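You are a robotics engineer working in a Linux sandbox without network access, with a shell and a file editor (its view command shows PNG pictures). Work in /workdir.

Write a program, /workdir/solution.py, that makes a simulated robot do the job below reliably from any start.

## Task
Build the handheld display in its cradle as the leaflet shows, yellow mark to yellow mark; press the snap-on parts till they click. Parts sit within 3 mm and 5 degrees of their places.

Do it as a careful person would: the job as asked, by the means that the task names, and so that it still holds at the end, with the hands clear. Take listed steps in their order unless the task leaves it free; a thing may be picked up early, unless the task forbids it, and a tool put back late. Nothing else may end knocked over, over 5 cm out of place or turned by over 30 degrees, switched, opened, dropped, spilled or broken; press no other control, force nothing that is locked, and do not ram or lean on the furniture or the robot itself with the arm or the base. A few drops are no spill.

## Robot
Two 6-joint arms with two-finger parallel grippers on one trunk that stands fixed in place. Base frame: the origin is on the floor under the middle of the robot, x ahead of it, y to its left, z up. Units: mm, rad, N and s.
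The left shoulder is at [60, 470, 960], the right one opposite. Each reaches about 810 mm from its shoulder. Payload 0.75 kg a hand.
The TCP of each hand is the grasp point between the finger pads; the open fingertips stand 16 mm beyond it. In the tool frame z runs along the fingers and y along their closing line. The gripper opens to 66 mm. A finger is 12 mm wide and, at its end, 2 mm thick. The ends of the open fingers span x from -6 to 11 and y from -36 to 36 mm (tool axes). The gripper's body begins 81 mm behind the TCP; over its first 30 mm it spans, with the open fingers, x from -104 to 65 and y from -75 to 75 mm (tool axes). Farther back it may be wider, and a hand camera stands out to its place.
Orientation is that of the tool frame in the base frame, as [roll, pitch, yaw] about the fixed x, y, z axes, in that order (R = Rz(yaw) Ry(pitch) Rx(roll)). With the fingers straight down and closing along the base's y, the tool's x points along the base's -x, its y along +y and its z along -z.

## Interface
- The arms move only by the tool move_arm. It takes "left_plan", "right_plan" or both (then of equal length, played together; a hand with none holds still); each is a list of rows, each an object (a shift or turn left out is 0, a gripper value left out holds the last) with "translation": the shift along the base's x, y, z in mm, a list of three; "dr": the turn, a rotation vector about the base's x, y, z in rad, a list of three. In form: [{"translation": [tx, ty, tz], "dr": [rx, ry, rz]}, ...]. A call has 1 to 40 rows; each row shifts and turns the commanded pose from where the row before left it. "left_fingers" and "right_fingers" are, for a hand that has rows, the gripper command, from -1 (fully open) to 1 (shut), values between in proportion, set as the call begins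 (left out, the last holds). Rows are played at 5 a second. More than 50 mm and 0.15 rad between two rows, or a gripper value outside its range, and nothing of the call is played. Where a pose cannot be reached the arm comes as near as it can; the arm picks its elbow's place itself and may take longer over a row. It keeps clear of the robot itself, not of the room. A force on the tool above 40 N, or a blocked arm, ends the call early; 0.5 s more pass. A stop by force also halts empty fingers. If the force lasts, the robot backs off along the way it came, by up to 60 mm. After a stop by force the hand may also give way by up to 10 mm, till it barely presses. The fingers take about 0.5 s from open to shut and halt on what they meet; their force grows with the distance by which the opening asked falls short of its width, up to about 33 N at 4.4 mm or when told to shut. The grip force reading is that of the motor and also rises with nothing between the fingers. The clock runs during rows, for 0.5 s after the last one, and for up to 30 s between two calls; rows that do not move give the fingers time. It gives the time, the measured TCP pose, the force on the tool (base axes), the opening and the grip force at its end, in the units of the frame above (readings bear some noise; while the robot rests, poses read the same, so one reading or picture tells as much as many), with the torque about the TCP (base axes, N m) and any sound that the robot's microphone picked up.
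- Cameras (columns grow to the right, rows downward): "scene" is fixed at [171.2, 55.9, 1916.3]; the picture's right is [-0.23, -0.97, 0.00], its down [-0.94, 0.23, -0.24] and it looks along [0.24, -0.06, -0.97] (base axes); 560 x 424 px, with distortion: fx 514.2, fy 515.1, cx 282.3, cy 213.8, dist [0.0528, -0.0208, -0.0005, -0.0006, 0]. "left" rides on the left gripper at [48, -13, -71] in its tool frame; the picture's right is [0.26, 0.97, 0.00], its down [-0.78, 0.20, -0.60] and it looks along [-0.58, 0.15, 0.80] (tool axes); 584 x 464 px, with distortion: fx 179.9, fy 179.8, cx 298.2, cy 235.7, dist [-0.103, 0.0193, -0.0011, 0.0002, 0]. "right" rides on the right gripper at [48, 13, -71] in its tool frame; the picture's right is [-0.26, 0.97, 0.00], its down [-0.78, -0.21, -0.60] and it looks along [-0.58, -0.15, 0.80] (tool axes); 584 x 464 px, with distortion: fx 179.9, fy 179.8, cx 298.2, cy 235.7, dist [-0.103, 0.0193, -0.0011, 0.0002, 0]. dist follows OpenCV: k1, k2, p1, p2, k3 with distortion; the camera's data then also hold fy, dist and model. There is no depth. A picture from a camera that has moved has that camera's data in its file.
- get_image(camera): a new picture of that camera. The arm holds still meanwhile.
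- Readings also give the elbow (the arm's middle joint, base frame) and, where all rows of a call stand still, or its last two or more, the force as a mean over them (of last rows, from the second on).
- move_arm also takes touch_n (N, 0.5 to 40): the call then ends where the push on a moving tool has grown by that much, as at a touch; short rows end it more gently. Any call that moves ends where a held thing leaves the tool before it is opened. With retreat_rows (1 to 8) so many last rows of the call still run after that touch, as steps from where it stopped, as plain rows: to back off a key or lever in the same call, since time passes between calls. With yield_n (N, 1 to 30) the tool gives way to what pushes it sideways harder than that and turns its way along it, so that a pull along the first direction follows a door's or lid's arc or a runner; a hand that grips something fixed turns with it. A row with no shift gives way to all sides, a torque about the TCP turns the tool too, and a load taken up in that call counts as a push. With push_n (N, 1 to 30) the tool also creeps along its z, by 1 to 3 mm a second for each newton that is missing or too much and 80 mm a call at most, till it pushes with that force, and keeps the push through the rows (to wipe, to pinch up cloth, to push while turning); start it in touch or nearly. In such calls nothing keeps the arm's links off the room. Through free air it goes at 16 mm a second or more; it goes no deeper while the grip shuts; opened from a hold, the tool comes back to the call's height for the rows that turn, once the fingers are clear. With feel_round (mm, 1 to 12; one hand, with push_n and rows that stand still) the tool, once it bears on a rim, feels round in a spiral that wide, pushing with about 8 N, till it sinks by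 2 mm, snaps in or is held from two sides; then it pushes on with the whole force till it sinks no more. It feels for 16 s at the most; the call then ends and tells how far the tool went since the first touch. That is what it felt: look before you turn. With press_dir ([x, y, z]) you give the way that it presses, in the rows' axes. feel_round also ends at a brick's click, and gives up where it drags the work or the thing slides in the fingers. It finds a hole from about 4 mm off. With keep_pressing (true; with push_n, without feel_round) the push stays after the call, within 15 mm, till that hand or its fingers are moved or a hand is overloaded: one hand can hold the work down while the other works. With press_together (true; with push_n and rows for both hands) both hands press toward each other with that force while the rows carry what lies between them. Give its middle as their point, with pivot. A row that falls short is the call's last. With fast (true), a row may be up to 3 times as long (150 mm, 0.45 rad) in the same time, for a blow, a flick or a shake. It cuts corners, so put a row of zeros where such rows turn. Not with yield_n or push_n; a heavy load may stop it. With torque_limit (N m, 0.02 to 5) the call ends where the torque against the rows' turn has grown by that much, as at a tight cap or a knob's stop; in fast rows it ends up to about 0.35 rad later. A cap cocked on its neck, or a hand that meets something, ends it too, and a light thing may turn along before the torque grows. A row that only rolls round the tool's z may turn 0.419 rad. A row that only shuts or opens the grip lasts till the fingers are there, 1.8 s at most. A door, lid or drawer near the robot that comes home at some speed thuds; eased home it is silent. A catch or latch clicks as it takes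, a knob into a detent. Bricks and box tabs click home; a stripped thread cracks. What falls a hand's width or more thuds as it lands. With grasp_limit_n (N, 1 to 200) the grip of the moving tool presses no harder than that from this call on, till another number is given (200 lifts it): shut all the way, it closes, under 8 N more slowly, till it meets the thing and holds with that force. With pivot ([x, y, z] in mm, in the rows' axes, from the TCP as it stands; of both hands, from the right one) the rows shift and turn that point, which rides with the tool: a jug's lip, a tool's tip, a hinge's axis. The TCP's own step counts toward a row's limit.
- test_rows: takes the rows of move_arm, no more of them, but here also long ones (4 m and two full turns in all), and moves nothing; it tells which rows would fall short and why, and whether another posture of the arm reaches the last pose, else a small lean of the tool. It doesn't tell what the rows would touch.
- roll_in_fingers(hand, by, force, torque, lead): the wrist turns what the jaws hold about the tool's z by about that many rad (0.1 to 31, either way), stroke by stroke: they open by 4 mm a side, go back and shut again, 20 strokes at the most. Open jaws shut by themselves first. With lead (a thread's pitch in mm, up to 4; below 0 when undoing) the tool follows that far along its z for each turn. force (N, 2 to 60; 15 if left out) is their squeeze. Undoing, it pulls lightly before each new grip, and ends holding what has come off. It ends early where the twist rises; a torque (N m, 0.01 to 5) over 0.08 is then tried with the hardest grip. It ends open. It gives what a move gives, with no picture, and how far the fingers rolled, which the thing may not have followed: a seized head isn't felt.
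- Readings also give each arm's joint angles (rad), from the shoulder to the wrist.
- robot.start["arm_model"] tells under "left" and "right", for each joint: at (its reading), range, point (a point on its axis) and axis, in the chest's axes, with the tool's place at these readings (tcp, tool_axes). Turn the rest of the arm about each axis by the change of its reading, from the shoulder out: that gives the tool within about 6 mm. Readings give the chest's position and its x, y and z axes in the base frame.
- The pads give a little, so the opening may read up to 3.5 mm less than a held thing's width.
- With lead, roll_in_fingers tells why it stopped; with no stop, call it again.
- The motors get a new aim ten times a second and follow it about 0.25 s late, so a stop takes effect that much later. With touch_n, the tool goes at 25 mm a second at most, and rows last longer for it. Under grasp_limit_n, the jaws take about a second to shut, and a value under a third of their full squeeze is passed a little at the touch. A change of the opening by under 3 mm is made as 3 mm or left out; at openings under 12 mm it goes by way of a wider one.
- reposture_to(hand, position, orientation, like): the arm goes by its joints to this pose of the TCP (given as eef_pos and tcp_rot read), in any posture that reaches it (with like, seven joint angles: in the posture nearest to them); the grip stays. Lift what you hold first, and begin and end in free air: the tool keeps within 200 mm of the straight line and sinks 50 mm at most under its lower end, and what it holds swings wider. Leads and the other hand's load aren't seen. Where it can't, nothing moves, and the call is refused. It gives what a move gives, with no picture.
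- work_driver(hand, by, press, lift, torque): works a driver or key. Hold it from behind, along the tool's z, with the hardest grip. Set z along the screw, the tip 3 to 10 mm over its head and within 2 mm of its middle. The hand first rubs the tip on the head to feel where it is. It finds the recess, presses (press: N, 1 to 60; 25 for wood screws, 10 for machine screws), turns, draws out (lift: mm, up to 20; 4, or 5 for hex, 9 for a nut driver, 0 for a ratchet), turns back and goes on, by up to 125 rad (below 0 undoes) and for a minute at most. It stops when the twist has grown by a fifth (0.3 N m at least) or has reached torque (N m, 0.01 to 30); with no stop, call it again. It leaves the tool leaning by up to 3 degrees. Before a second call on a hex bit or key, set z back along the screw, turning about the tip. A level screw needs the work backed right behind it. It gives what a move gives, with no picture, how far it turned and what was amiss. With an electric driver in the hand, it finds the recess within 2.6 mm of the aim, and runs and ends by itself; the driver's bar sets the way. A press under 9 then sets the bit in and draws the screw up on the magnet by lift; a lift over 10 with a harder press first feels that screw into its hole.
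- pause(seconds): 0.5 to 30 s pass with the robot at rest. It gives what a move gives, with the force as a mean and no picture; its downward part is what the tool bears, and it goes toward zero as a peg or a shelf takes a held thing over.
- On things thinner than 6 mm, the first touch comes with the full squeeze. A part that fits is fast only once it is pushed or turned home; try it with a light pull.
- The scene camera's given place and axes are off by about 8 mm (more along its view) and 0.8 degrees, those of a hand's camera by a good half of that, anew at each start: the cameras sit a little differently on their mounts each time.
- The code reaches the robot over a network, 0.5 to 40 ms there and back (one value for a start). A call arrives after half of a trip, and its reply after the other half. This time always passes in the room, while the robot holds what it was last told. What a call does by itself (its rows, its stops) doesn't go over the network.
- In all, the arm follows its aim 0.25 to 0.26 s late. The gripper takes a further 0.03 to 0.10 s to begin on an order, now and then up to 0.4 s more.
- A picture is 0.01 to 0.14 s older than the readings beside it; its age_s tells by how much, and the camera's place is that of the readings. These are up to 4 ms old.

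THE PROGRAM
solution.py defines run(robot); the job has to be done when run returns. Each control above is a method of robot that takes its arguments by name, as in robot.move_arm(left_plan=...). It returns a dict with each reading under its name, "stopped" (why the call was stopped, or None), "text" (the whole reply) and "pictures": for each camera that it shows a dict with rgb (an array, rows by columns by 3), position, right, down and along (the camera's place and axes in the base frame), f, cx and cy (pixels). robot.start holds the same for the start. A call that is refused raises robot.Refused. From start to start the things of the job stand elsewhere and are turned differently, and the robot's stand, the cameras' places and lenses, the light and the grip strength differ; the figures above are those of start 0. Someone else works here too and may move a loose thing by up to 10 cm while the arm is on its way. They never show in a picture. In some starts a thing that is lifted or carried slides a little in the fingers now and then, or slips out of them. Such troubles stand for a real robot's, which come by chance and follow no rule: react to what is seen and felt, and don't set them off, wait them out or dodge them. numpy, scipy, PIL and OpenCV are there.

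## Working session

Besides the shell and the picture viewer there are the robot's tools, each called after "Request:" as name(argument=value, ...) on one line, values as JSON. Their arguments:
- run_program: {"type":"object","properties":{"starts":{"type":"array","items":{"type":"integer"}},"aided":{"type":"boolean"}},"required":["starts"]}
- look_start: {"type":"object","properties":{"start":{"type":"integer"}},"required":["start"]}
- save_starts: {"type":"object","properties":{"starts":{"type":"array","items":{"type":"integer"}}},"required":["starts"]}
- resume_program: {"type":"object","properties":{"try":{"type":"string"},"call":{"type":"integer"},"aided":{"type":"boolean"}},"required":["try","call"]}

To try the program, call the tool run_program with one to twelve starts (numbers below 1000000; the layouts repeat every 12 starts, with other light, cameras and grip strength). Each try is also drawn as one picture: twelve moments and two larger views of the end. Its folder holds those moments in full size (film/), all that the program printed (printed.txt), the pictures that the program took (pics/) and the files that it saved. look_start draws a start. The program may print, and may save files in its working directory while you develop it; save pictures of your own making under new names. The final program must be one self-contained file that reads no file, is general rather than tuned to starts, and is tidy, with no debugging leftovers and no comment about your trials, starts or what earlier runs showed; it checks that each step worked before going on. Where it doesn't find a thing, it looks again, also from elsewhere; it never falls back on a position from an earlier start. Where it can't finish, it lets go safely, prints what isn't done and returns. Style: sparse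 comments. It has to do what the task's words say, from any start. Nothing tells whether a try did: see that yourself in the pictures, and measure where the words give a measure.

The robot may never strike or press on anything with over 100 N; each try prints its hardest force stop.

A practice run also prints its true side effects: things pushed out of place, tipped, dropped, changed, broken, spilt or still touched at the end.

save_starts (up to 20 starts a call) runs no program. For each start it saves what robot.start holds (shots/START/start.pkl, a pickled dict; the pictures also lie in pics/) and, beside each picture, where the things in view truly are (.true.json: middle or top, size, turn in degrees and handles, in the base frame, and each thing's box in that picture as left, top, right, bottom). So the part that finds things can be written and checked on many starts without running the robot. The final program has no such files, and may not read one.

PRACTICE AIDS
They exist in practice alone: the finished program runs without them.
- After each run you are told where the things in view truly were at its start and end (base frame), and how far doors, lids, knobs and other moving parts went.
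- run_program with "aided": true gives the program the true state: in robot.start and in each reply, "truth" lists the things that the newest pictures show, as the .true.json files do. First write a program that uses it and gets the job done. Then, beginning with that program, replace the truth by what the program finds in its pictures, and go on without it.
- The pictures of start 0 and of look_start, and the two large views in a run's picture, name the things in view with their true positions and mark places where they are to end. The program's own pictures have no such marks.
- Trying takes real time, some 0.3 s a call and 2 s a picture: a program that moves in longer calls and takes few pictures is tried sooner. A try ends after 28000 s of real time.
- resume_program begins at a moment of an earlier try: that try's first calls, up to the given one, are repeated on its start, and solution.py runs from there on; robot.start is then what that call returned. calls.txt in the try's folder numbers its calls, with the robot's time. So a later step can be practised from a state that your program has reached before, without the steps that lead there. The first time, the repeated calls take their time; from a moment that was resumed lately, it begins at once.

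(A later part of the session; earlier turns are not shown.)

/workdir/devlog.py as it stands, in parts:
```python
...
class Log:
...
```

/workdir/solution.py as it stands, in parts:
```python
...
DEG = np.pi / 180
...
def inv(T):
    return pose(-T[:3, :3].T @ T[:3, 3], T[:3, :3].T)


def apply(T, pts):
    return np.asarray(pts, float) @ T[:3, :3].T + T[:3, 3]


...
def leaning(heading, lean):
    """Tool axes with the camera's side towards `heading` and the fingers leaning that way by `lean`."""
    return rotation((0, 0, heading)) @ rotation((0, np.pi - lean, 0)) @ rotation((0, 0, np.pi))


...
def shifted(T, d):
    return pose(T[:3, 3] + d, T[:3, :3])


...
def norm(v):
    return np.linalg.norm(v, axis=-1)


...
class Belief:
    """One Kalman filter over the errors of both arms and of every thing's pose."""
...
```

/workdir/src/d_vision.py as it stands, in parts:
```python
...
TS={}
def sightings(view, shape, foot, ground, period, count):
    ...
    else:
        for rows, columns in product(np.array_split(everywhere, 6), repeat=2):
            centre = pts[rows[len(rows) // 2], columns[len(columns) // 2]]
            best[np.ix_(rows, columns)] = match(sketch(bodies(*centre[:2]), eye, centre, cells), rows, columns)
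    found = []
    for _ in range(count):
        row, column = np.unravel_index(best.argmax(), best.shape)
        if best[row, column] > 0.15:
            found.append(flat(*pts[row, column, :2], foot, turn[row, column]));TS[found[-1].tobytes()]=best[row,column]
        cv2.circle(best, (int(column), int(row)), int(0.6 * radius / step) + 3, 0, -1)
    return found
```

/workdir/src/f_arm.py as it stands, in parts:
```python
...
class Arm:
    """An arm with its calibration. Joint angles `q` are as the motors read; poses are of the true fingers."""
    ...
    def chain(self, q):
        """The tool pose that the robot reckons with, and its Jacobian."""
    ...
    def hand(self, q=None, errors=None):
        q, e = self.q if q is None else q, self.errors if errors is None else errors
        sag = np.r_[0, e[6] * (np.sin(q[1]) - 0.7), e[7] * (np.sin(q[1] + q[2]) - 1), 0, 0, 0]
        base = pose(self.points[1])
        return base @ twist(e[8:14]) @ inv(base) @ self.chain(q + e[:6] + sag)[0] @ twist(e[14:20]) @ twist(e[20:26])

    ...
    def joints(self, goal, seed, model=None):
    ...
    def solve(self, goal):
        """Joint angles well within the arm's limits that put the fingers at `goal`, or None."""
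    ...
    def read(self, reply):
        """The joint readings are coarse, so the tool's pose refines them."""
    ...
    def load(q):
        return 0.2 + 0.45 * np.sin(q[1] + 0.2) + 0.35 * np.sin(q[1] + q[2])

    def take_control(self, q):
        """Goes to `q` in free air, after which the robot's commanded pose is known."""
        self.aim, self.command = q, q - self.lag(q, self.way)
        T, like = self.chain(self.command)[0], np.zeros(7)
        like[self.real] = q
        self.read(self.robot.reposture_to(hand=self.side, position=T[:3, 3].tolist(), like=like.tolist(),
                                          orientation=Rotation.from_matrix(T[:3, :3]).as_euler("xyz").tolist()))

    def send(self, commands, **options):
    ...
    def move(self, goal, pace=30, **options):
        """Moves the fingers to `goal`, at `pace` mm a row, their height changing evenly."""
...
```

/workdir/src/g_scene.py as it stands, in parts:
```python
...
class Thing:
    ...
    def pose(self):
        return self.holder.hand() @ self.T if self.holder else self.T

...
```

```bash
cd /workdir && cat src/e_belief.py src/f_arm.py src/g_scene.py
```

```text
# ---------------------------------------------------------------- what is known

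class Belief:
    """One Kalman filter over the errors of both arms and of every thing's pose."""

    def __init__(self):
        self.P, self.members = np.zeros((0, 0)), []

    def join(self, member, sigmas):
        n = len(self.P)
        self.P = block_diag(self.P, np.diag(np.square(sigmas)))
        self.members.append(member)
        return slice(n, len(self.P))

    def rows(self, *blocks):
        H = np.zeros((len(blocks[0][1]), len(self.P)))
        for slot, block in blocks:
            H[:, slot] += block
        return H

    def loosen(self, slot, sigmas):
        self.P[slot, slot] += np.diag(np.square(sigmas))

    def rewrite(self, slot, H):
        """The errors in `slot` become H times the present errors."""
        self.P[slot] = H @ self.P
        self.P[:, slot] = self.P @ H.T

    def update(self, H, miss, noise):
        gain = np.linalg.solve(H @ self.P @ H.T + noise, H @ self.P).T
        change = gain @ miss
        self.P -= gain @ H @ self.P
        self.P = (self.P + self.P.T) / 2
        for member in self.members:
            member.correct(change[member.slot])


# ---------------------------------------------------------------- one arm

class Trouble(Exception):
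    """A step did not work."""


class Arm:
    """An arm with its calibration. Joint angles `q` are as the motors read; poses are of the true fingers."""
    # joint offsets, shoulder and elbow sag, twists of base and tool, a twist that only holds near by, the camera's mount
    DOUBT = np.r_[[0.04] * 6, 0.01, 0.01, [3] * 3, [0.008] * 3, [2] * 3, [0.008] * 3, [0.35] * 3, [0.002] * 3,
                  5, 5, 8, [0.012] * 3]
    LOCAL, MOUNT = slice(20, 26), slice(26, 32)
    LONGEST = 597
    FRICTION = np.array([2.6, 0, 6, 2.7, 4.5, 2.5]) / 1000
    REVERSAL = np.array([0.8, 0.5, 3, 2, 2, 2]) / 1000
    SCATTER = np.array([1.5, 2, 2, 2.5, 3, 3]) / 1000

    def __init__(self, robot, side, belief):
        self.robot, self.side, self.belief = robot, side, belief
        self.sign = 1 if side == "left" else -1
        model, chest = robot.start["arm_model"][side], np.array(robot.start["chest position"])
        self.real = [i for i, (low, high) in enumerate(model["range"]) if high > low]
        self.zero, self.range, points, axes = (np.array(model[k])[self.real] for k in ("at", "range", "point", "axis"))
        self.points, self.axes = points + chest, axes / norm(axes)[:, None]
        self.tool = pose(model["tcp"] + chest, Rotation.from_matrix(np.transpose(model["tool_axes"])).as_matrix())
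        self.mount = inv(self.stated_pose(robot.start)) @ View(robot.start["pictures"][side]).T
        self.errors, self.slot = np.zeros(len(self.DOUBT)), belief.join(self, self.DOUBT)
        self.trail, self.shoulder_play = np.array([0, 5, 7, -1, 0, 0]) / 1000, 0.045
        self.way = np.zeros(6)
        self.command, self.held, self.sounds = None, None, ""
        self.read(robot.start)
        self.last_look = self.hand()

    def correct(self, change):
        self.errors += change

    def chain(self, q):
        """The tool pose that the robot reckons with, and its Jacobian."""
        T, centres, axes = np.eye(4), np.empty((6, 3)), np.empty((6, 3))
        for i, angle in enumerate(q - self.zero):
            centres[i], axes[i] = apply(T, self.points[i]), T[:3, :3] @ self.axes[i]
            R = rotation(self.axes[i] * angle)
            T = T @ pose(self.points[i] - R @ self.points[i], R)
        T = T @ self.tool
        return T, np.c_[np.cross(axes, T[:3, 3] - centres), axes].T

    def hand(self, q=None, errors=None):
        q, e = self.q if q is None else q, self.errors if errors is None else errors
        sag = np.r_[0, e[6] * (np.sin(q[1]) - 0.7), e[7] * (np.sin(q[1] + q[2]) - 1), 0, 0, 0]
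        base = pose(self.points[1])
        return base @ twist(e[8:14]) @ inv(base) @ self.chain(q + e[:6] + sag)[0] @ twist(e[14:20]) @ twist(e[20:26])

    def camera(self, errors=None):
        e = self.errors if errors is None else errors
        return self.hand(errors=e) @ self.mount @ twist(e[self.MOUNT])

    def sensitivity(self, frame, in_hand):
        """How each of the arm's errors makes a body at `frame` seem twisted to the camera."""
        T = self.camera()
        steps = np.diag(self.DOUBT) * 1e-3
        J = np.array([untwist(inv(T) @ self.camera(self.errors + d)) / d.sum() for d in steps]).T
        if in_hand:
            J[:, :self.MOUNT.start] = 0
        return -adjoint(inv(frame) @ T) @ J

    def look(self):
        keep = 0.9 * np.exp(-norm(gap(self.last_look, self.hand()) * LEVER) / 150)
        slot = slice(self.slot.start + self.LOCAL.start, self.slot.start + self.LOCAL.stop)
        self.belief.rewrite(slot, self.belief.rows((slot, keep * np.eye(6))))
        self.belief.loosen(slot, np.sqrt(1 - keep ** 2) * self.DOUBT[self.LOCAL])
        self.errors[self.LOCAL] *= keep
        self.last_look = self.hand()
        view = View(self.robot.get_image(camera=self.side)["pictures"][self.side])
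        view.T, view.fingers = self.camera(), self.fingers()
        return view

    def joints(self, goal, seed, model=None):
        q = np.array(seed, float)
        for _ in range(40):
            T, J = self.chain(q)
            miss = gap(model(q) if model else T, goal)
            if np.abs(miss * LEVER).max() < 0.005:
                return q
            J = J * LEVER[:, None]
            step = np.linalg.solve(J.T @ J + 25 * np.eye(6), J.T @ (miss * LEVER))
            q += step * min(1, 0.5 / np.abs(step).max())
            q[2] = max(q[2], 0.25)
        return None

    def solve(self, goal):
        """Joint angles well within the arm's limits that put the fingers at `goal`, or None."""
        wrist = apply(goal, (0, 0, -200)) - self.points[1]
        if norm(wrist) > self.LONGEST + 15:
            return None
        waist = -self.sign * np.arctan2(wrist[1], wrist[0])
        roll = wrap(waist + self.sign * np.arctan2(-goal[1, 0], -goal[0, 0]))
        q = self.joints(goal, (waist, 0.5, 1.1, 0, 1.4, roll), self.hand)
        if q is None:
            return None
        q = wrap(q)
        wrist = apply(self.chain(q)[0], (0, 0, -200)) - self.points[1]
        within = (q > self.range[:, 0] + 0.015) & (q < self.range[:, 1] - 0.015)
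        return q if within.all() and norm(wrist) < self.LONGEST else None

    def stated_pose(self, reply):
        turn = Rotation.from_euler("xyz", reply[self.side + "_tcp_rot"])
        return pose(reply[self.side + "_eef_pos"], turn.as_matrix())

    def read(self, reply):
        """The joint readings are coarse, so the tool's pose refines them."""
        angles = np.array(reply[self.side + "_joint angles"])[self.real]
        T, J = self.chain(angles)
        weight = 1 / np.array([0.05] * 3 + [0.0007] * 3) ** 2
        miss = gap(T, self.stated_pose(reply))
        self.q = angles + np.linalg.solve((J.T * weight) @ J + np.eye(6) / 0.0005 ** 2, (J.T * weight) @ miss)
        self.opening = reply[self.side + "_gripper_width"]
        self.force = np.array(reply[self.side + "_contact_force"])
        self.reply = reply

    def lag(self, q, way):
        """How far the joints rest from their command after turning the given way."""
        lag = self.trail - self.FRICTION * way
        lag[1] += self.shoulder_play * self.load(q) * (1 - way[1]) / 2
        return lag

    @staticmethod
    def load(q):
        return 0.2 + 0.45 * np.sin(q[1] + 0.2) + 0.35 * np.sin(q[1] + q[2])

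    def take_control(self, q):
        """Goes to `q` in free air, after which the robot's commanded pose is known."""
        self.aim, self.command = q, q - self.lag(q, self.way)
        T, like = self.chain(self.command)[0], np.zeros(7)
        like[self.real] = q
        self.read(self.robot.reposture_to(hand=self.side, position=T[:3, 3].tolist(), like=like.tolist(),
                                          orientation=Rotation.from_matrix(T[:3, :3]).as_euler("xyz").tolist()))

    def send(self, commands, **options):
        rows, T = [], self.chain(self.command)[0]
        for q in commands:
            step, T = gap(T, self.chain(q)[0]), self.chain(q)[0]
            count = int(max(norm(step[:3]) / 49, norm(step[3:]) / 0.148)) + 1
            rows += [{"translation": (step[:3] / count).tolist(), "dr": (step[3:] / count).tolist()}] * count
        for i in range(0, len(rows), 40):
            self.read(self.robot.move_arm(**{self.side + "_plan": rows[i:i + 40]}, **options))
            if self.reply["stopped"]:
                print(self.side, "stopped:", self.reply["stopped"])
                self.command = self.aim = self.q
                return False
        self.command = commands[-1]
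        return True

    def follow(self, path, learn=0.6, **options):
        """Drives through the joint angles in `path`, with each joint's friction taken up ahead."""
        self.aim = np.r_[self.q[0], self.aim[1:]]
        self.way[0] = 0
        commands = []
        for q in path:
            way = np.clip(self.way + (q - self.aim) / self.REVERSAL, -1, 1)
            if abs(way[1] - self.way[1]) > 0.5:
                commands.append(self.aim - self.lag(self.aim, way))
            self.aim, self.way = q, way
            commands.append(q - self.lag(q, way))
        if not self.send([*commands, commands[-1]], **options):
            return False
        J = self.chain(self.q)[1] / np.array([0.4] * 3 + [0.006] * 3)[:, None]
        miss = learn * np.linalg.solve(J.T @ J + np.diag(self.SCATTER ** -2), J.T @ J @ (self.q - self.aim))
        if self.way[1] < 0.9:
            self.shoulder_play += 0.6 * learn * (self.q - self.aim)[1] * (self.way[1] < -0.9)
            miss *= [0, 0, 0.2, 0.2, 0.2, 0.2]
        self.trail += miss * [0.3, 1, 1, 1, 1, 1]
        return True

    def move(self, goal, pace=30, **options):
        """Moves the fingers to `goal`, at `pace` mm a row, their height changing evenly."""
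        q = self.solve(goal)
        if q is None:
            raise Trouble("a pose is out of reach")
        if norm(gap(self.hand(self.aim), self.hand())[:3]) > 4:
            self.aim = self.q
        start = self.hand(self.aim)
        count = int(1.4 * max(norm(gap(start, goal)[:3]) / pace, np.abs(q - self.aim).max() / 0.1)) + 1
        path = []
        for s in (1 - np.cos(np.arange(1, count + 1) * np.pi / count)) / 2:
            between = self.aim + s * (q - self.aim)
            if count > 3:
                rise = start[2, 3] + s * (goal[2, 3] - start[2, 3]) - self.hand(between)[2, 3]
                bend = np.array([0, 1, 0, 0, -1, 0])
                between = between + bend * rise / (self.chain(between)[1][2] @ bend)
            path.append(between)
        return self.follow(path, **options)

    def fingers(self):
        T = self.hand()
        return [(shape, T @ pose((0, side * self.opening / 2, 0))) for side, shape in zip(SIDES, FINGERS)]

    def set_opening(self, opening, rows=3, **options):
        options[self.side + "_fingers"] = float(np.clip(1 - opening / 33, -1, 1))
        return self.send([self.command] * rows, **options)


# ---------------------------------------------------------------- the things and how they are seen

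class Thing:
    """A body whose pose `T` is given in the base frame, or in the tool frame while a hand holds it."""

    def __init__(self, belief, kind, T):
        self.kind, self.shape, self.T = kind, SHAPES[kind], T
        self.ground, self.period = WAITING[kind][1:]
        self.holder, self.parent, self.score = None, None, 0.0
        self.slot = belief.join(self, [2, 2, 0.4, 0.003, 0.003, 0.03 if self.period else 1e-4])

    def correct(self, change):
        self.T = self.T @ twist(change)

    def pose(self):
        return self.holder.hand() @ self.T if self.holder else self.T

    def rests_on(self, other):
        return self is other or self.parent is not None and self.parent.rests_on(other)


class Scene:
    def __init__(self, robot):
        self.belief, self.things = Belief(), []
        self.arms = [Arm(robot, side, self.belief) for side in ("left", "right")]

    def add(self, kind, T):
        self.things.append(Thing(self.belief, kind, T))
        return self.things[-1]

    def bodies(self, without=None):
        return [(t.shape, t.pose()) for t in self.things if t is not without]

    def loosen(self, thing, sigmas):
        """The thing may have shifted, and with it all that rests on it."""
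        G = self.belief.rows(*((t.slot, adjoint(inv(t.pose()) @ thing.pose()).T)
                               for t in self.things if t.rests_on(thing))).T * sigmas
        self.belief.P += G @ G.T

    def reset(self, thing, T, sigmas, parent=None, holder=None):
        """Gives the thing a new pose, known to `sigmas` relative to its parent."""
        thing.T, thing.parent, thing.holder = T, parent, holder
        tie = (parent.slot, adjoint(inv(T) @ parent.T)) if parent else (thing.slot, np.zeros((6, 6)))
        self.belief.rewrite(thing.slot, self.belief.rows(tie))
        self.belief.loosen(thing.slot, sigmas)

    @staticmethod
    def evidence(fit, view):
        """The twist that a fit reports, and its covariance with what the models leave out."""
        doubt = np.linalg.inv(fit.info + np.diag([1 / 60 ** 2] * 3 + [1.0] * 3))
        sight = apply(inv(fit.frame), view.T[:3, 3])
        blur = 0.1 / (norm(fit.edges.uv.std(0)) + 1)
        floor = np.diag(np.square([0.1 + 0.0008 * norm(sight)] * 3 + [0.004 + blur] * 2 + [0.002]))
        floor[:3, :3] += np.outer(sight, sight) * (0.002 + blur) ** 2
        return doubt @ fit.pull, doubt + floor

    def measure(self, arm, view, thing, slack=np.zeros(6), least=0.4):
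        """Refines the belief with the thing's edges in `view`. If they disagree, it has moved by up to `slack`."""
        frame, view.T = thing.pose(), arm.camera()
        H = self.belief.rows((thing.slot, np.eye(6)), (arm.slot, arm.sensitivity(frame, thing.holder is arm)))
        known = H @ self.belief.P @ H.T
        others = [*self.bodies(thing), *arm.fingers(), *((s, frame @ T) for s, T in thing.ground)]
        fit = Fit(view, [(thing.shape, frame)], frame, known + np.diag(np.square(slack) + FUZZ ** 2), others)
        thing.score, thing.fit = fit.score, fit
        if fit.count < 12 or fit.score < least:
            return False
        miss, noise = self.evidence(fit, view)
        thing.surprise = miss @ np.linalg.solve(known + noise, miss)
        if thing.surprise > 18:
            self.loosen(thing, slack)
        self.belief.update(H, miss, noise)
        return True

    def fit_fingers(self, arm, view):
        """Finds the camera's place on the gripper from the fingers in its picture."""
        hand, fingers = arm.hand(), arm.fingers()
        H = self.belief.rows((arm.slot, arm.sensitivity(hand, True)))
        known, view.T = H @ self.belief.P @ H.T, arm.camera()
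        seeds = [np.zeros(6)]
        if np.trace(known) > 9:
            seeds += [side * np.r_[d, 0, 0, 0] for d in root(known[:3, :3]).T * 1.3 for side in SIDES]
        fits = [Fit(view, [(s, hand @ twist(d) @ inv(hand) @ T) for s, T in fingers], hand @ twist(d),
                    known + np.diag(FUZZ ** 2), self.bodies()) for d in seeds]
        fit, seed = max(zip(fits, seeds), key=lambda pair: pair[0].score)
        arm.fit = fit
        if fit.score > 0.4:
            miss, noise = self.evidence(fit, view)
            self.belief.update(H, miss + seed, noise)
        return fit.score > 0.4

    def candidates(self, arm, view, kind, foot=None, count=3):
        """Places where `view` shows a part of this kind, each with a mark for how surely."""
        (usual, ground, period), shape, found = WAITING[kind], SHAPES[kind], []
        foot, ground = (usual, ground) if foot is None else (foot, [])
        for first in sightings(view, shape, foot, ground, period, count):
            S = arm.sensitivity(first, False)
            doubt = S @ self.belief.P[arm.slot, arm.slot] @ S.T + np.diag(np.square([50, 50, 1, 0.005, 0.005, 1]))
            near = np.array([3, 3, np.inf, np.inf, np.inf, 0.06 if period else 1e-3])
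            doubt = np.linalg.inv(np.linalg.inv(doubt) + np.diag(near ** -2))
            for T in (first, first @ flat(0, 0, 0, np.pi))[:2 if period > np.pi else 1]:
                fit = Fit(view, [(shape, T)], T, doubt, [*view.fingers, *((s, T @ U) for s, U in ground)])
                if fit.score > 0.3:
                    others = [*view.fingers, *((s, fit.frame @ U) for s, U in ground)]
                    whole = view.shows(view.project(apply(fit.frame, shape.corners))).mean()
                    mark = fit.score * likeness(view, shape, fit.frame, others) * whole * fit.count / (fit.count + 4)
                    found.append((mark, flat(*fit.frame[:2, 3], foot, yaw_of(fit.frame)), view));TS[found[-1][1].tobytes()]=TS[first.tobytes()]
        return found


FUZZ = np.array([0.3, 0.3, 0.5, 0.005, 0.005, 0.004])
```

```bash
cd /workdir; cat devlog.py devtools.py replay.py t11.py exp6.py lib.py
```

```text
import pickle as _pk
class Log:
    def __init__(s,robot):
        s.r=robot; s.start=robot.start; s.Refused=robot.Refused; s.f=open('log.pkl','wb'); s.n=0; s.tag=''
        s.put('start',{},robot.start)
    def put(s,name,k,r):
        _pk.dump((s.n,name,s.tag,k,r),s.f); s.f.flush(); s.n+=1
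    def __getattr__(s,name):
        def call(**k):
            r=getattr(s.r,name)(**k); s.put(name,k,r); return r
        return call
from lib import *
import os
def load(*names,extra=''):
    g={}
    for n in names:
        f=glob.glob('/workdir/src/%s_*.py'%n)[0]
        exec(compile(open(f).read(),f,'exec'),g)
    return g
def overlay(view,fits,s=3,box=None,gamma=0.8,pad=25):
    pts=[(f.edges.view.project(f.edges.pts) if 0 else f.edges.uv,f.edges.normal,f.miss,f.agree) for f in fits if f.count>=5]
    A=np.vstack([p[0] for p in pts]) if pts else np.array([[0,0],[583,463]])
    if box is None: box=(*np.maximum(A.min(0)-pad,0).astype(int),*np.minimum(A.max(0)+pad,view.size).astype(int))
    im=crop(view.rgb.astype(np.uint8),*box,s,gamma,0).copy()
    for uv,n,m,a in pts:
        for u,nn,mm,aa in zip(uv,n,m,a):
            p=((u-box[:2]+.5)*s-.5)
            cv2.circle(im,tuple((p*8).astype(int).tolist()),8,(0,255,0) if aa>.5 else (255,255,0) if aa>.25 else (255,0,255),-1,cv2.LINE_AA,3)
    return im
def render(G,view,scene,box=(0,0,584,464),s=1):
    xs=box[0]+(np.arange(int((box[2]-box[0])*s))+.5)/s-.5; ys=box[1]+(np.arange(int((box[3]-box[1])*s))+.5)/s-.5
    uv=np.stack(np.meshgrid(xs,ys),-1)
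    d,c,o=G['cast'](scene,view.T[:3,3],view.rays(uv).reshape(-1,3))
    return c.reshape(len(ys),len(xs),3).clip(0,255).astype(np.uint8)
def rectify(G,view,T,z,x0,x1,y0,y1,s=6,gamma=0.8,grid=10):
    xs=np.arange(x0,x1,1/s);ys=np.arange(y1,y0,-1/s)
    X,Y=np.meshgrid(xs,ys);P=G['apply'](T,np.stack([X,Y,np.full(X.shape,z)],-1))
    uv=view.project(P).astype(np.float32)
    im=cv2.remap(view.rgb,uv,None,cv2.INTER_CUBIC).clip(0,255)
    im=(255*(im/255)**gamma).astype(np.uint8)
    for x in range(int(np.ceil(x0/grid))*grid,int(x1)+1,grid):
        for y in range(int(np.ceil(y0/grid))*grid,int(y1)+1,grid): cv2.circle(im,(int(round((x-x0)*s)),int(round((y1-y)*s))),1,(255,0,255),-1)
        cv2.putText(im,str(x),(int((x-x0)*s)-8,10),0,.35,(255,255,0))
    for y in range(int(np.ceil(y0/grid))*grid,int(y1)+1,grid): cv2.putText(im,str(y),(0,int((y1-y)*s)+4),0,.35,(255,255,0))
    return im
def dimfit(G,build,D,free,obs,iters=4,prior=1.5,first=(4,2,1,1),verbose=True):
    """obs: dicts with view, frame, spread, key, arg; build(D,arg)->[(shape,T in frame)]; obs with equal key share frame"""
    D=dict(D);D0=dict(D);inv=G['inv']
    for o in obs: o.setdefault('frame0',o['frame'].copy())
    for it in range(iters):
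        cache={}
        def B(name,arg):
            k=(name,repr(arg))
            if k not in cache: cache[k]=build(D if name is None else dict(D,**{name:D[name]+1e-3}),arg)
            return cache[k]
        acc={}
        for o in obs:
            arg=o.get('arg');grp=B(None,arg)
            fresh='fit' not in o
            f=G['Fit'](o['view'],[(s,o['frame']@T) for s,T in grp],o['frame'],o['spread'] if fresh else np.minimum(o['spread'],[1,1,1,.01,.01,.01]),o.get('others',()),first if fresh else (1,1))
            o['fit']=f
            if f.count<10 or f.score<o.get('min',0.25): continue
            o['frame']=f.frame
            e=f.edges;J=e.jacobian(f.frame);Jp=np.zeros((len(J),len(free)))
            def px(g):
                P=np.zeros((len(J),3))
                for i,(s,T) in enumerate(g):
                    k=e.source[:,0]==i
                    if len(s.pts)!=len(grp[i][0].pts): return None
                    P[k]=G['apply'](f.frame@T,s.pts[e.source[k,1]])
                return (o['view'].project(P)*e.normal).sum(1)
            p0=px(grp)
            for j,n in enumerate(free):
                p=px(B(n,arg))
                if p is not None and np.abs(p-p0).max()<0.1: Jp[:,j]=(p-p0)/1e-3
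            A=np.c_[J,Jp];w=f.used*0.5
            r=f.miss+J@G['untwist'](inv(o['frame0'])@f.frame)
            a=acc.setdefault(o.get('key',id(o)),[np.diag(np.r_[1/np.array(o['spread'])**2,np.zeros(len(free))]),0])
            a[0]=a[0]+(A.T*w)@A;a[1]=a[1]+(A.T*w)@r
        H=np.eye(len(free))/prior**2;b=np.array([D0[n]-D[n] for n in free])/prior**2
        for Hk,bk in acc.values():
            S=Hk[6:,:6]@np.linalg.inv(Hk[:6,:6]);H=H+Hk[6:,6:]-S@Hk[:6,6:];b=b+bk[6:]-S@bk[:6]
        d=np.linalg.solve(H,b) if free else [];sd=np.sqrt(np.diag(np.linalg.inv(H))) if free else []
        for n,x in zip(free,d): D[n]+=float(np.clip(x,-1.5,1.5))
        if verbose and it in(0,iters-1): print('scores',' '.join('%.2f'%o['fit'].score for o in obs))
    print(', '.join('%s=%.2f(%.2f)'%(n,D[n],s) for n,s in zip(free,sd)))
    return D
from devtools import *
import time
class Fake:
    def __init__(s,d):
        s.L=loadlog(d);s.start=s.L[0][4];s.P=pics(d)
    def get_image(s,camera): return {'pictures':{camera:s.cur}}
    def goto(s,arm,p): s.cur=p;arm.read(p['read']);return arm.look()
from replay import *
import sys
G=load(*'abcdefg');globals().update(G)
np.set_printoptions(precision=2,suppress=True,linewidth=220)
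cv2.setNumThreads(1)
LAY=pickle.load(open('tmp/layouts.pkl','rb'))
NAME={'shell':'back shell','speaker':'round speaker','spacer':'white spacer','board':'circuit board','screen':'black screen','frame':'backlight frame','bezel':'steel bezel','cover':'front cover','red cap':'red key cap','yellow cap':'yellow key cap','green cap':'green key cap','knob':'black wheel cap'}
def truth(lay,kind):
    o=[t for t in LAY[lay].values() if t['name']==NAME.get(kind,kind)]
    if not o and kind in('green cap','knob'):
        y=np.array(truth(lay,'yellow cap')[0]['centre']);r=np.array(truth(lay,'red cap')[0]['centre'])
        o=[{'centre':y+(y-r)*(1 if kind=='green cap' else 2),'yaw':0}]
    return o
COL={}
def calibrate(R,S,verbose=True):
    cradle=None
    for arm in S.arms:
        P=[p for p in R.P if p['hand']==arm.side]
        for k in (0,3): S.fit_fingers(arm,R.goto(arm,P[k]))
        v=R.goto(arm,P[4]);c=S.candidates(arm,v,'cradle')
        mark,T,_=max(c,key=lambda x:x[0])
        if verbose: print(arm.side,'cradle',[round(x[0],2) for x in c],T[:3,3],yaw_of(T)/DEG)
        if cradle is None: cradle=S.add('cradle',T);S.loosen(cradle,np.array([30,30,0,0,0,.1]))
        H=S.belief.rows((cradle.slot,np.eye(6)),(arm.slot,arm.sensitivity(cradle.T,False)))
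        k=[0,1,5];S.belief.update(H[k],untwist(inv(cradle.T)@T)[k],np.diag([5,5,.05])**2)
        for n,k in enumerate((4,5,6,7,8,3,9)):
            v=R.goto(arm,P[k]);ok=S.measure(arm,v,cradle)
            if n<2: S.belief.loosen(arm.slot,np.r_[0.15*arm.DOUBT[:20],np.zeros(12)])
            if verbose: print('  ',k,ok,'%.2f'%cradle.score,cradle.fit.count,'%.1f'%cradle.surprise,S.evidence(cradle.fit,v)[0]*[1,1,1,1e3,1e3,1e3])
        e=arm.errors
        if verbose: print('  off',e[:8]/DEG,'base',e[8:11],e[11:14]/DEG,'tool',e[14:17],e[17:20]/DEG,'mount',e[26:29],e[29:]/DEG,'cradle',cradle.T[:3,3],yaw_of(cradle.T)/DEG)
    return cradle
if __name__=='__main__':
  for d in sorted(glob.glob('runs/014*')):
    R=Fake(d);S=Scene(R);lay=int(d[-3:])%12;print(d)
    calibrate(R,S,len(sys.argv)==1)
    if len(sys.argv)>1:
      C={}
      for arm in S.arms:
        for p in [p for p in R.P if p['hand']==arm.side][:4]:
            v=R.goto(arm,p);t=time.time()
            for kind in WAITING:
                if kind=='cradle': continue
                for m,T,_ in S.candidates(arm,v,kind,count=6 if kind=='spacer' else 3):
                    tr=truth(lay,kind);dist=[norm(T[:2,3]-t['centre'][:2]) for t in tr]
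                    if tr and min(dist)<10:
                        if m>.1:
                            se,ex,on,_=colours(v,SHAPES[kind],T,v.fingers);COL.setdefault(kind,[]).append(np.median(se[on],0)/np.median(ex[on],0))
                        t_=tr[int(np.argmin(dist))];per=WAITING[kind][2]
                        C.setdefault(kind,([],[]))[0].append('%.2f/%.2f(%.0f,%.0f)'%(m,TS[T.tobytes()],min(dist),wrap(yaw_of(T)-t_['yaw']*DEG,per)/DEG if per else 0))
                    else: C.setdefault(kind,([],[]))[1].append((round(float(m),2),round(float(TS[T.tobytes()]),2),int(T[0,3]),int(T[1,3])))
      print('time/view',time.time()-t)
      for k,(a,b) in C.items(): print('  %-11s'%k,' '.join(a),'| false',sorted(b)[::-1][:2])
  for k,c in COL.items(): print(k,np.mean(c,0),np.std(c,0))
def run(robot):
    robot=Log(robot)
    B=Belief();A={h:Arm(robot,h,B) for h in('left','right')}
    def P(a,x,y,z,hd,ln): return pose((x,a.sign*y,z),leaning(-a.sign*hd*DEG,ln*DEG))
    def settle(a,goal,n,tag):
        for i in range(n):
            robot.tag=tag;a.move(goal,pace=10)
            ERR.append((a.side,tag,i,gap(goal,a.hand()),a.q-a.solve(goal),np.c_[a.trail,a.way/1000],a.shoulder_play))
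    ERR=[]
    for a in A.values(): a.take_control(a.solve(P(a,380,520,930,90,0)))
    for h,a in A.items():
        for x,y,z,hd,ln in((480,480,885,90,0),(480,360,885,90,0),(480,240,885,90,0),(480,110,885,90,8)):
            a.move(P(a,x,y,z,hd,ln));robot.tag='survey';robot.get_image(camera=h)
        for x,y,z,hd,ln in((490,40,850,90,20),(470,60,840,135,20),(450,30,840,60,30),(430,40,850,20,25),(500,0,835,90,28)):
            try: a.move(P(a,x,y,z,hd,ln))
            except Trouble: print('skip',h,hd);continue
            robot.tag='calib';robot.get_image(camera=h)
        for k,(x,y,hd,ln) in enumerate(((500,0,90,25),(500,10,90,30),(470,-10,60,30))):
            settle(a,P(a,x-30,y+60,860,hd+10,ln),1,'up')
            settle(a,P(a,x,y,845,hd,ln),1,'over')
            settle(a,P(a,x,y,825,hd,ln),1,'hover')
            for z in(812,808,805,802,800,798): settle(a,P(a,x+(1.5,-1,.5)[k],y+(1,1,-1)[k],z,hd,ln),1,'down')
            settle(a,P(a,x+(1.5,-1,.5)[k],y+(1,1,-1)[k],808,hd,ln),1,'lift')
            settle(a,P(a,x,y,840,hd,ln),1,'lift2')
        a.move(P(a,500,0,825,90,25))
        robot.tag='calib';robot.get_image(camera=h)
        a.set_opening(0)
        robot.tag='shut';robot.get_image(camera=h)
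        a.move(P(a,480,30,870,90,25))
        a.set_opening(66)
        if h=='right':
            a.move(P(a,480,200,880,120,0));a.move(P(a,570,190,850,175,-20));robot.tag='leaflet';robot.get_image(camera=h)
            a.move(P(a,480,200,880,120,0))
        a.move(P(a,380,520,930,90,0))
    _pk.dump(ERR,open('err.pkl','wb'))
import numpy as np, cv2, json, pickle
from scipy.spatial.transform import Rotation as Rot
def loadcam(p):
    d=json.load(open(p.replace('.png','.json')))
    d['rgb']=cv2.imread(p)[:,:,::-1].copy()
    return d
def KD(c):
    return np.array([[c['f'],0,c['cx']],[0,c['fy'],c['cy']],[0,0,1.]]),np.array(c['dist'],float)
def camR(c):
    return np.array([c['right'],c['down'],c['along']],float).T
def ray(c,uv):
    K,D=KD(c)
    p=cv2.undistortPointsIter(np.array(uv,float).reshape(-1,1,2),K,D,None,None,(cv2.TERM_CRITERIA_COUNT,50,0)).reshape(-1,2)
    return np.c_[p,np.ones(len(p))]@camR(c).T
def onz(c,uv,z):
    r=ray(c,uv);o=np.array(c['position'])
    return o+r*((z-o[2])/r[:,2])[:,None]
def proj(c,P):
    K,D=KD(c)
    q=(np.array(P,float).reshape(-1,3)-np.array(c['position']))@camR(c)
    return cv2.projectPoints(q,np.zeros(3),np.zeros(3),K,D)[0].reshape(-1,2)
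import glob
def rundir(n):
    return sorted(glob.glob('/workdir/runs/%03d_*'%n))[0] if isinstance(n,int) else n
def loadlog(n):
    out=[]
    with open(rundir(n)+'/log.pkl','rb') as f:
        while True:
            try: out.append(pickle.load(f))
            except Exception: break
    return out
def Rm(rpy): return Rot.from_euler('xyz',rpy).as_matrix()
def sheet(ims,cols,path,scale=1):
    ims=[cv2.resize(i,None,fx=scale,fy=scale,interpolation=cv2.INTER_CUBIC) if scale!=1 else i for i in ims]
    h=max(i.shape[0] for i in ims);w=max(i.shape[1] for i in ims)
    rows=(len(ims)+cols-1)//cols
    o=np.zeros((rows*h,cols*w,3),np.uint8)
    for k,i in enumerate(ims): o[k//cols*h:k//cols*h+i.shape[0],k%cols*w:k%cols*w+i.shape[1]]=i
    cv2.imwrite(path,o[:,:,::-1])
def plot(panels,path,W=1500,H=170):
    cols=[(0,0,200),(200,0,0),(0,140,0),(0,140,200),(160,0,160),(90,90,90)]
    out=[]
    for P in panels:
        im=np.full((H,W,3),255,np.uint8)
        P=[np.array(s,float) for s in P]; P=[np.c_[np.arange(len(s)),s] if s.ndim==1 else s for s in P]
        A=np.vstack(P);lo=np.nanmin(A,0);hi=np.nanmax(A,0)+1e-9
        f=lambda s:np.c_[50+(s[:,0]-lo[0])/(hi[0]-lo[0])*(W-60),H-8-(s[:,1]-lo[1])/(hi[1]-lo[1])*(H-16)]
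        st=10**np.floor(np.log10((hi[1]-lo[1])/2.0));st*= 1 if (hi[1]-lo[1])/st<8 else 2 if (hi[1]-lo[1])/st<14 else 5
        for v in np.arange(np.ceil(lo[1]/st)*st,hi[1],st):
            y=int(f(np.array([[0,v]]))[0,1]);cv2.line(im,(50,y),(W,y),(220,220,220));cv2.putText(im,'%g'%round(v,4),(2,y+4),0,0.4,(0,0,0))
        for s,c in zip(P,cols):
            q=f(s).astype(np.int32);cv2.polylines(im,[q],False,c,1,cv2.LINE_AA)
            for x in q: cv2.circle(im,tuple(map(int,x)),1,c,-1)
        im[-1]=0;out.append(im)
    cv2.imwrite(path,np.vstack(out))
def pics(n):
    out=[];last=None
    for i,name,tag,a,r in loadlog(n):
        if 'left_eef_pos' in r: last=r
        if name=='get_image':
            h=a['camera'];p=dict(r['pictures'][h]);p.update(n=i,tag=tag,hand=h,read=last);out.append(p)
    return out
def crop(im,x0,y0,x1,y1,s=3,gamma=1.0,grid=20):
    c=im[y0:y1,x0:x1]
    c=(255*(c/255.)**gamma).astype(np.uint8)
    c=cv2.resize(c,None,fx=s,fy=s,interpolation=cv2.INTER_CUBIC)
    if grid:
        for x in range(-(-x0//grid)*grid,x1,grid):
            X=int((x-x0+.5)*s);cv2.line(c,(X,0),(X,6),(255,255,0));cv2.putText(c,str(x),(X-10,17),0,.35,(255,255,0))
        for y in range(-(-y0//grid)*grid,y1,grid):
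            Y=int((y-y0+.5)*s);cv2.line(c,(0,Y),(6,Y),(255,255,0));cv2.putText(c,str(y),(8,Y+4),0,.35,(255,255,0))
    return c
```

View /workdir/start0/pics/000_scene.png

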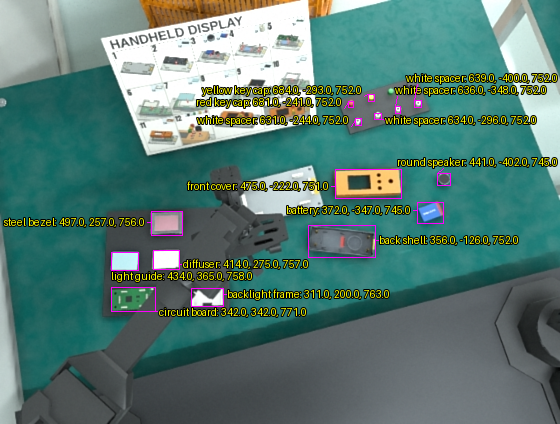

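```bash
cd /workdir && cat exp9.py; cat t8.py; ls runs; ls runs/017*; python3 -c "
import pickle
L=pickle.load(open('tmp/layouts.pkl','rb'))
for l in (0,1,2):
    print(l)
    for k,t in L[l].items(): print('  ',t['name'],[round(x) for x in t['centre']],round(t['yaw']),t.get('size'))
"
```

```text
def run(robot):
    robot=Log(robot)
    B=Belief();A={h:Arm(robot,h,B) for h in('left','right')}
    def P(a,x,y,z,hd,ln): return pose((x,a.sign*y,z),leaning(-a.sign*hd*DEG,ln*DEG))
    ERR=[]
    rng=np.random.default_rng(int(robot.start['left_eef_pos'][0]*10))
    for a in A.values(): a.take_control(a.solve(P(a,380,520,930,90,0)))
    for h,a in A.items():
      a.move(P(a,480,110,885,90,8))
      for rep in range(2):
        for var in 'FGHIJK':
            ln=31
            x,y=495+rng.uniform(-5,5),rng.uniform(0,20)
            a.move(P(a,x-30,y+60,880,100,ln))
            a.move(P(a,x,y,855,90,ln),pace=15)
            a.move(P(a,x,y,830,90,ln),pace=10)
            goal=P(a,x,y,830,90,ln)
            rad=np.array([x-60,a.sign*(y-470),0]);rad/=norm(rad)
            for k in range(9):
                step=2.5
                J=a.chain(a.q)[1]
                robot.tag=var
                if var=='F':
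                    free=[0,1,3,4,5]
                    W=np.array([1,1,1,.03*150,.03*150,150*.3])
                    d=np.zeros(6);d[free]=np.linalg.lstsq(J[:,free]*W[:,None],np.r_[0,0,-step,0,0,0]*W,rcond=None)[0]
                    q=a.command+d
                else:
                    C=shifted(a.chain(a.command)[0],np.r_[0,0,-step]+rad*{'J':0.4,'K':1.0}.get(var,0));q=a.joints(C,a.command)
                roll=np.array([0,0,0,0,0,.025])
                up=a.joints(shifted(a.chain(q)[0],np.r_[0,0,2.5]),q)
                a.send([q,q+roll,q-roll,q+roll,q] if var in 'FH' else [q,up,q,up,q] if var=='I' else [q])
                ERR.append((h,var,ln,k,gap(goal,a.hand()),a.q-a.command,a.q.copy(),a.reply['clock'],a.force@rad))
            a.aim=a.q
      a.move(P(a,480,110,885,90,8))
      a.move(P(a,380,520,930,90,0))
    _pk.dump(ERR,open('err.pkl','wb'))
import sys,glob,pickle,numpy as np
E=[e for d in glob.glob(sys.argv[1]) for e in pickle.load(open(d+'/err.pkl','rb'))]
np.set_printoptions(precision=2,suppress=True,linewidth=200)
def rt(e):
    s=1 if e[0]=='left' else -1
    r=np.array([435,-460*s]);r=r/np.linalg.norm(r);t=np.array([-r[1],r[0]])*s
    return [e[4][:2]@r,e[4][:2]@t,e[4][2],e[8],*(e[5]*1000)]
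for var in sorted({e[1] for e in E}):
    X=np.array([rt(e) for e in E if e[1]==var]);n=max(e[3] for e in E)+1;X=X.reshape(-1,n,X.shape[-1])
    D=np.diff(X[:,2:],axis=1).reshape(-1,X.shape[-1])
    print(var,'step mean',D.mean(0)[:3],'std rad,tan,z,F,lags',D.std(0))
    if len(sys.argv)>2:
        for x in X[:4]: print('   ',x[:,0],x[:,3].round(0),np.diff(x[:,2]))
002_start1
003_start0
004_start0
005_start0
007_start4
008_start4
009_start4
009_start5
010_start108
010_start109
011_start108
011_start109
012_start108
013_start108
014_start108
014_start109
014_start110
014_start111
015_start108
015_start109
015_start110
016_start108
016_start109
016_start110
017_start108
017_start109
runs/017_start108:
calls.txt
err.pkl
film
film.png
log.pkl
pics
printed.txt
solution.py

runs/017_start109:
calls.txt
err.pkl
film
film.png
log.pkl
pics
printed.txt
solution.py
0
   back shell [356, -126, 752] -111 [150.0, 58.0, 24.0]
   round speaker [441, -402, 745] -122 [28.0, 28.0, 10.0]
   white spacer [631, -244, 752] -87 [12.0, 12.0, 13.0]
   white spacer [634, -296, 752] -87 [12.0, 12.0, 13.0]
   white spacer [636, -348, 752] -87 [12.0, 12.0, 13.0]
   white spacer [639, -400, 752] -87 [12.0, 12.0, 13.0]
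   circuit board [342, 342, 771] -100 [137.0, 46.0, 29.0]
   light guide [434, 365, 758] -105 [58.0, 40.0, 3.0]
   diffuser [414, 275, 757] -102 [58.0, 40.0, 1.0]
   black screen [395, 185, 758] -99 [58.0, 40.0, 2.0]
   battery [372, -347, 745] -84 [50.0, 34.0, 10.0]
   backlight frame [311, 200, 763] -102 [68.0, 46.0, 12.0]
   steel bezel [497, 257, 756] -102 [72.0, 50.0, 5.0]
   front cover [475, -222, 751] -102 [150.0, 58.0, 22.0]
   red key cap [681, -241, 752] -87 [13.0, 13.0, 12.0]
   yellow key cap [684, -293, 752] -87 [13.0, 13.0, 12.0]
   battery [373, -347, 745] -84 [50.0, 34.0, 10.0]
   black wheel cap [689, -397, 754] -87 [22.0, 22.0, 16.0]Traceback (most recent call last):
  File "<string>", line 6, in <module>
    for k,t in L[l].items(): print('  ',t['name'],[round(x) for x in t['centre']],round(t['yaw']),t.get('size'))
                                                                                        ~^^^^^^^
KeyError: 'yaw'
```

```bash
cd /workdir && python3 - <<'E'
import re
s=open('src/d_vision.py').read()
s=s.replace("TS={}\n","").replace(";TS[found[-1].tobytes()]=best[row,column]","")
open('src/d_vision.py','w').write(s)
s=open('src/g_scene.py').read()
s=s.replace(";TS[found[-1][1].tobytes()]=TS[first.tobytes()]","")
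open('src/g_scene.py','w').write(s)
s=open('src/f_arm.py').read()
s=s.replace('''        self.trail += miss * [0.3, 1, 1, 1, 1, 1]
        return True
''','''        self.trail += miss * [0.3, 1, 1, 1, 1, 1]
        self.middle = self.q - self.command + self.PLAY * self.way
        return True

    def nudge(self, point, target, **options):
        """One short step down that brings `point` of the hand to `target`, allowing for the joints' play.

        The commanded orientation stays as it is, because any turn scatters the arm by a millimetre.
        """
        before, (T, J) = self.q, self.chain(self.command)
        miss, per_mm = target - apply(self.hand(), point), np.linalg.inv(J)[:, :3]
        effect = np.array([apply(self.hand(before + d), point) - target + miss for d in 1e-3 * np.eye(6)]) * 1e3
        shift, rng = miss, np.random.default_rng(0)
        for width in (2.5, 0.8, 0.25):
            trial = np.vstack([shift, shift + width * rng.standard_normal((1500, 3))])
            turned = self.command + trial @ per_mm.T + self.middle - before
            turned -= np.clip(turned, -self.PLAY, self.PLAY)
            shift = trial[(norm((turned @ effect - miss) * [1, 1, 0.5]) + 0.06 * norm(trial - miss)).argmin()]
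        self.predicted = apply(self.hand(), point) + turned[(trial == shift).all(1)][0] @ effect
        self.shift = shift
        done = self.send([self.joints(shifted(T, shift), self.command)], **options)
        lag, slid = self.q - self.command, np.abs(self.q - before) > 7e-4
        self.way = np.where(slid, np.sign(self.q - before), self.way)
        self.middle = np.where(slid, lag + self.PLAY * self.way, np.clip(self.middle, lag - self.PLAY, lag + self.PLAY))
        self.aim = self.q
        return done
''')
s=s.replace('''    REVERSAL =''','''    PLAY = np.array([2.6, 22, 7, 2.7, 4.5, 2.5]) / 1000
    REVERSAL =''')
s=s.replace("self.way = np.zeros(6)\n","self.way, self.middle = np.zeros(6), np.zeros(6)\n")
open('src/f_arm.py','w').write(s)
E
cat > exp10.py <<'E'
def run(robot):
    robot=Log(robot)
    B=Belief();A={h:Arm(robot,h,B) for h in('left','right')}
    def P(a,x,y,z,hd,ln): return pose((x,a.sign*y,z),leaning(-a.sign*hd*DEG,ln*DEG))
    ERR=[]
    rng=np.random.default_rng(int(robot.start['left_eef_pos'][0]*10))
    for a in A.values(): a.take_control(a.solve(P(a,380,520,930,90,0)))
    tip=np.array([-2.3,0,16.5])
    for h,a in A.items():
      a.move(P(a,480,110,885,90,8))
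      for rep in range(10):
            ln=31
            x,y=495+rng.uniform(-5,5),rng.uniform(0,20)
            if rep>=7: x,y=rng.uniform(350,450),rng.uniform(150,300)
            a.move(P(a,x-30,y+60,880,100,ln))
            a.move(P(a,x,y,855,90,ln),pace=15)
            a.move(P(a,x,y,835,90,ln),pace=10)
            goal=apply(P(a,x+rng.normal(),y+rng.normal(),835,90,ln),tip)
            rad=np.array([x-60,a.sign*(y-470),0]);rad/=norm(rad)
            for k in range(10):
                t=np.r_[goal[:2],apply(a.hand(),tip)[2]-2.5]
                q0=a.q;c0=a.command
                a.nudge(tip,t)
                ERR.append((h,rep,k,apply(a.hand(),tip)-t,a.predicted-t,a.shift,rad,a.q-q0,a.command-c0,a.q-a.command,a.force))
      a.move(P(a,480,110,885,90,8))
      a.move(P(a,380,520,930,90,0))
    _pk.dump(ERR,open('err.pkl','wb'))
E
cat src/*.py devlog.py exp10.py > solution.py; python3 -c "import solution"
```

```text
(no output)
```

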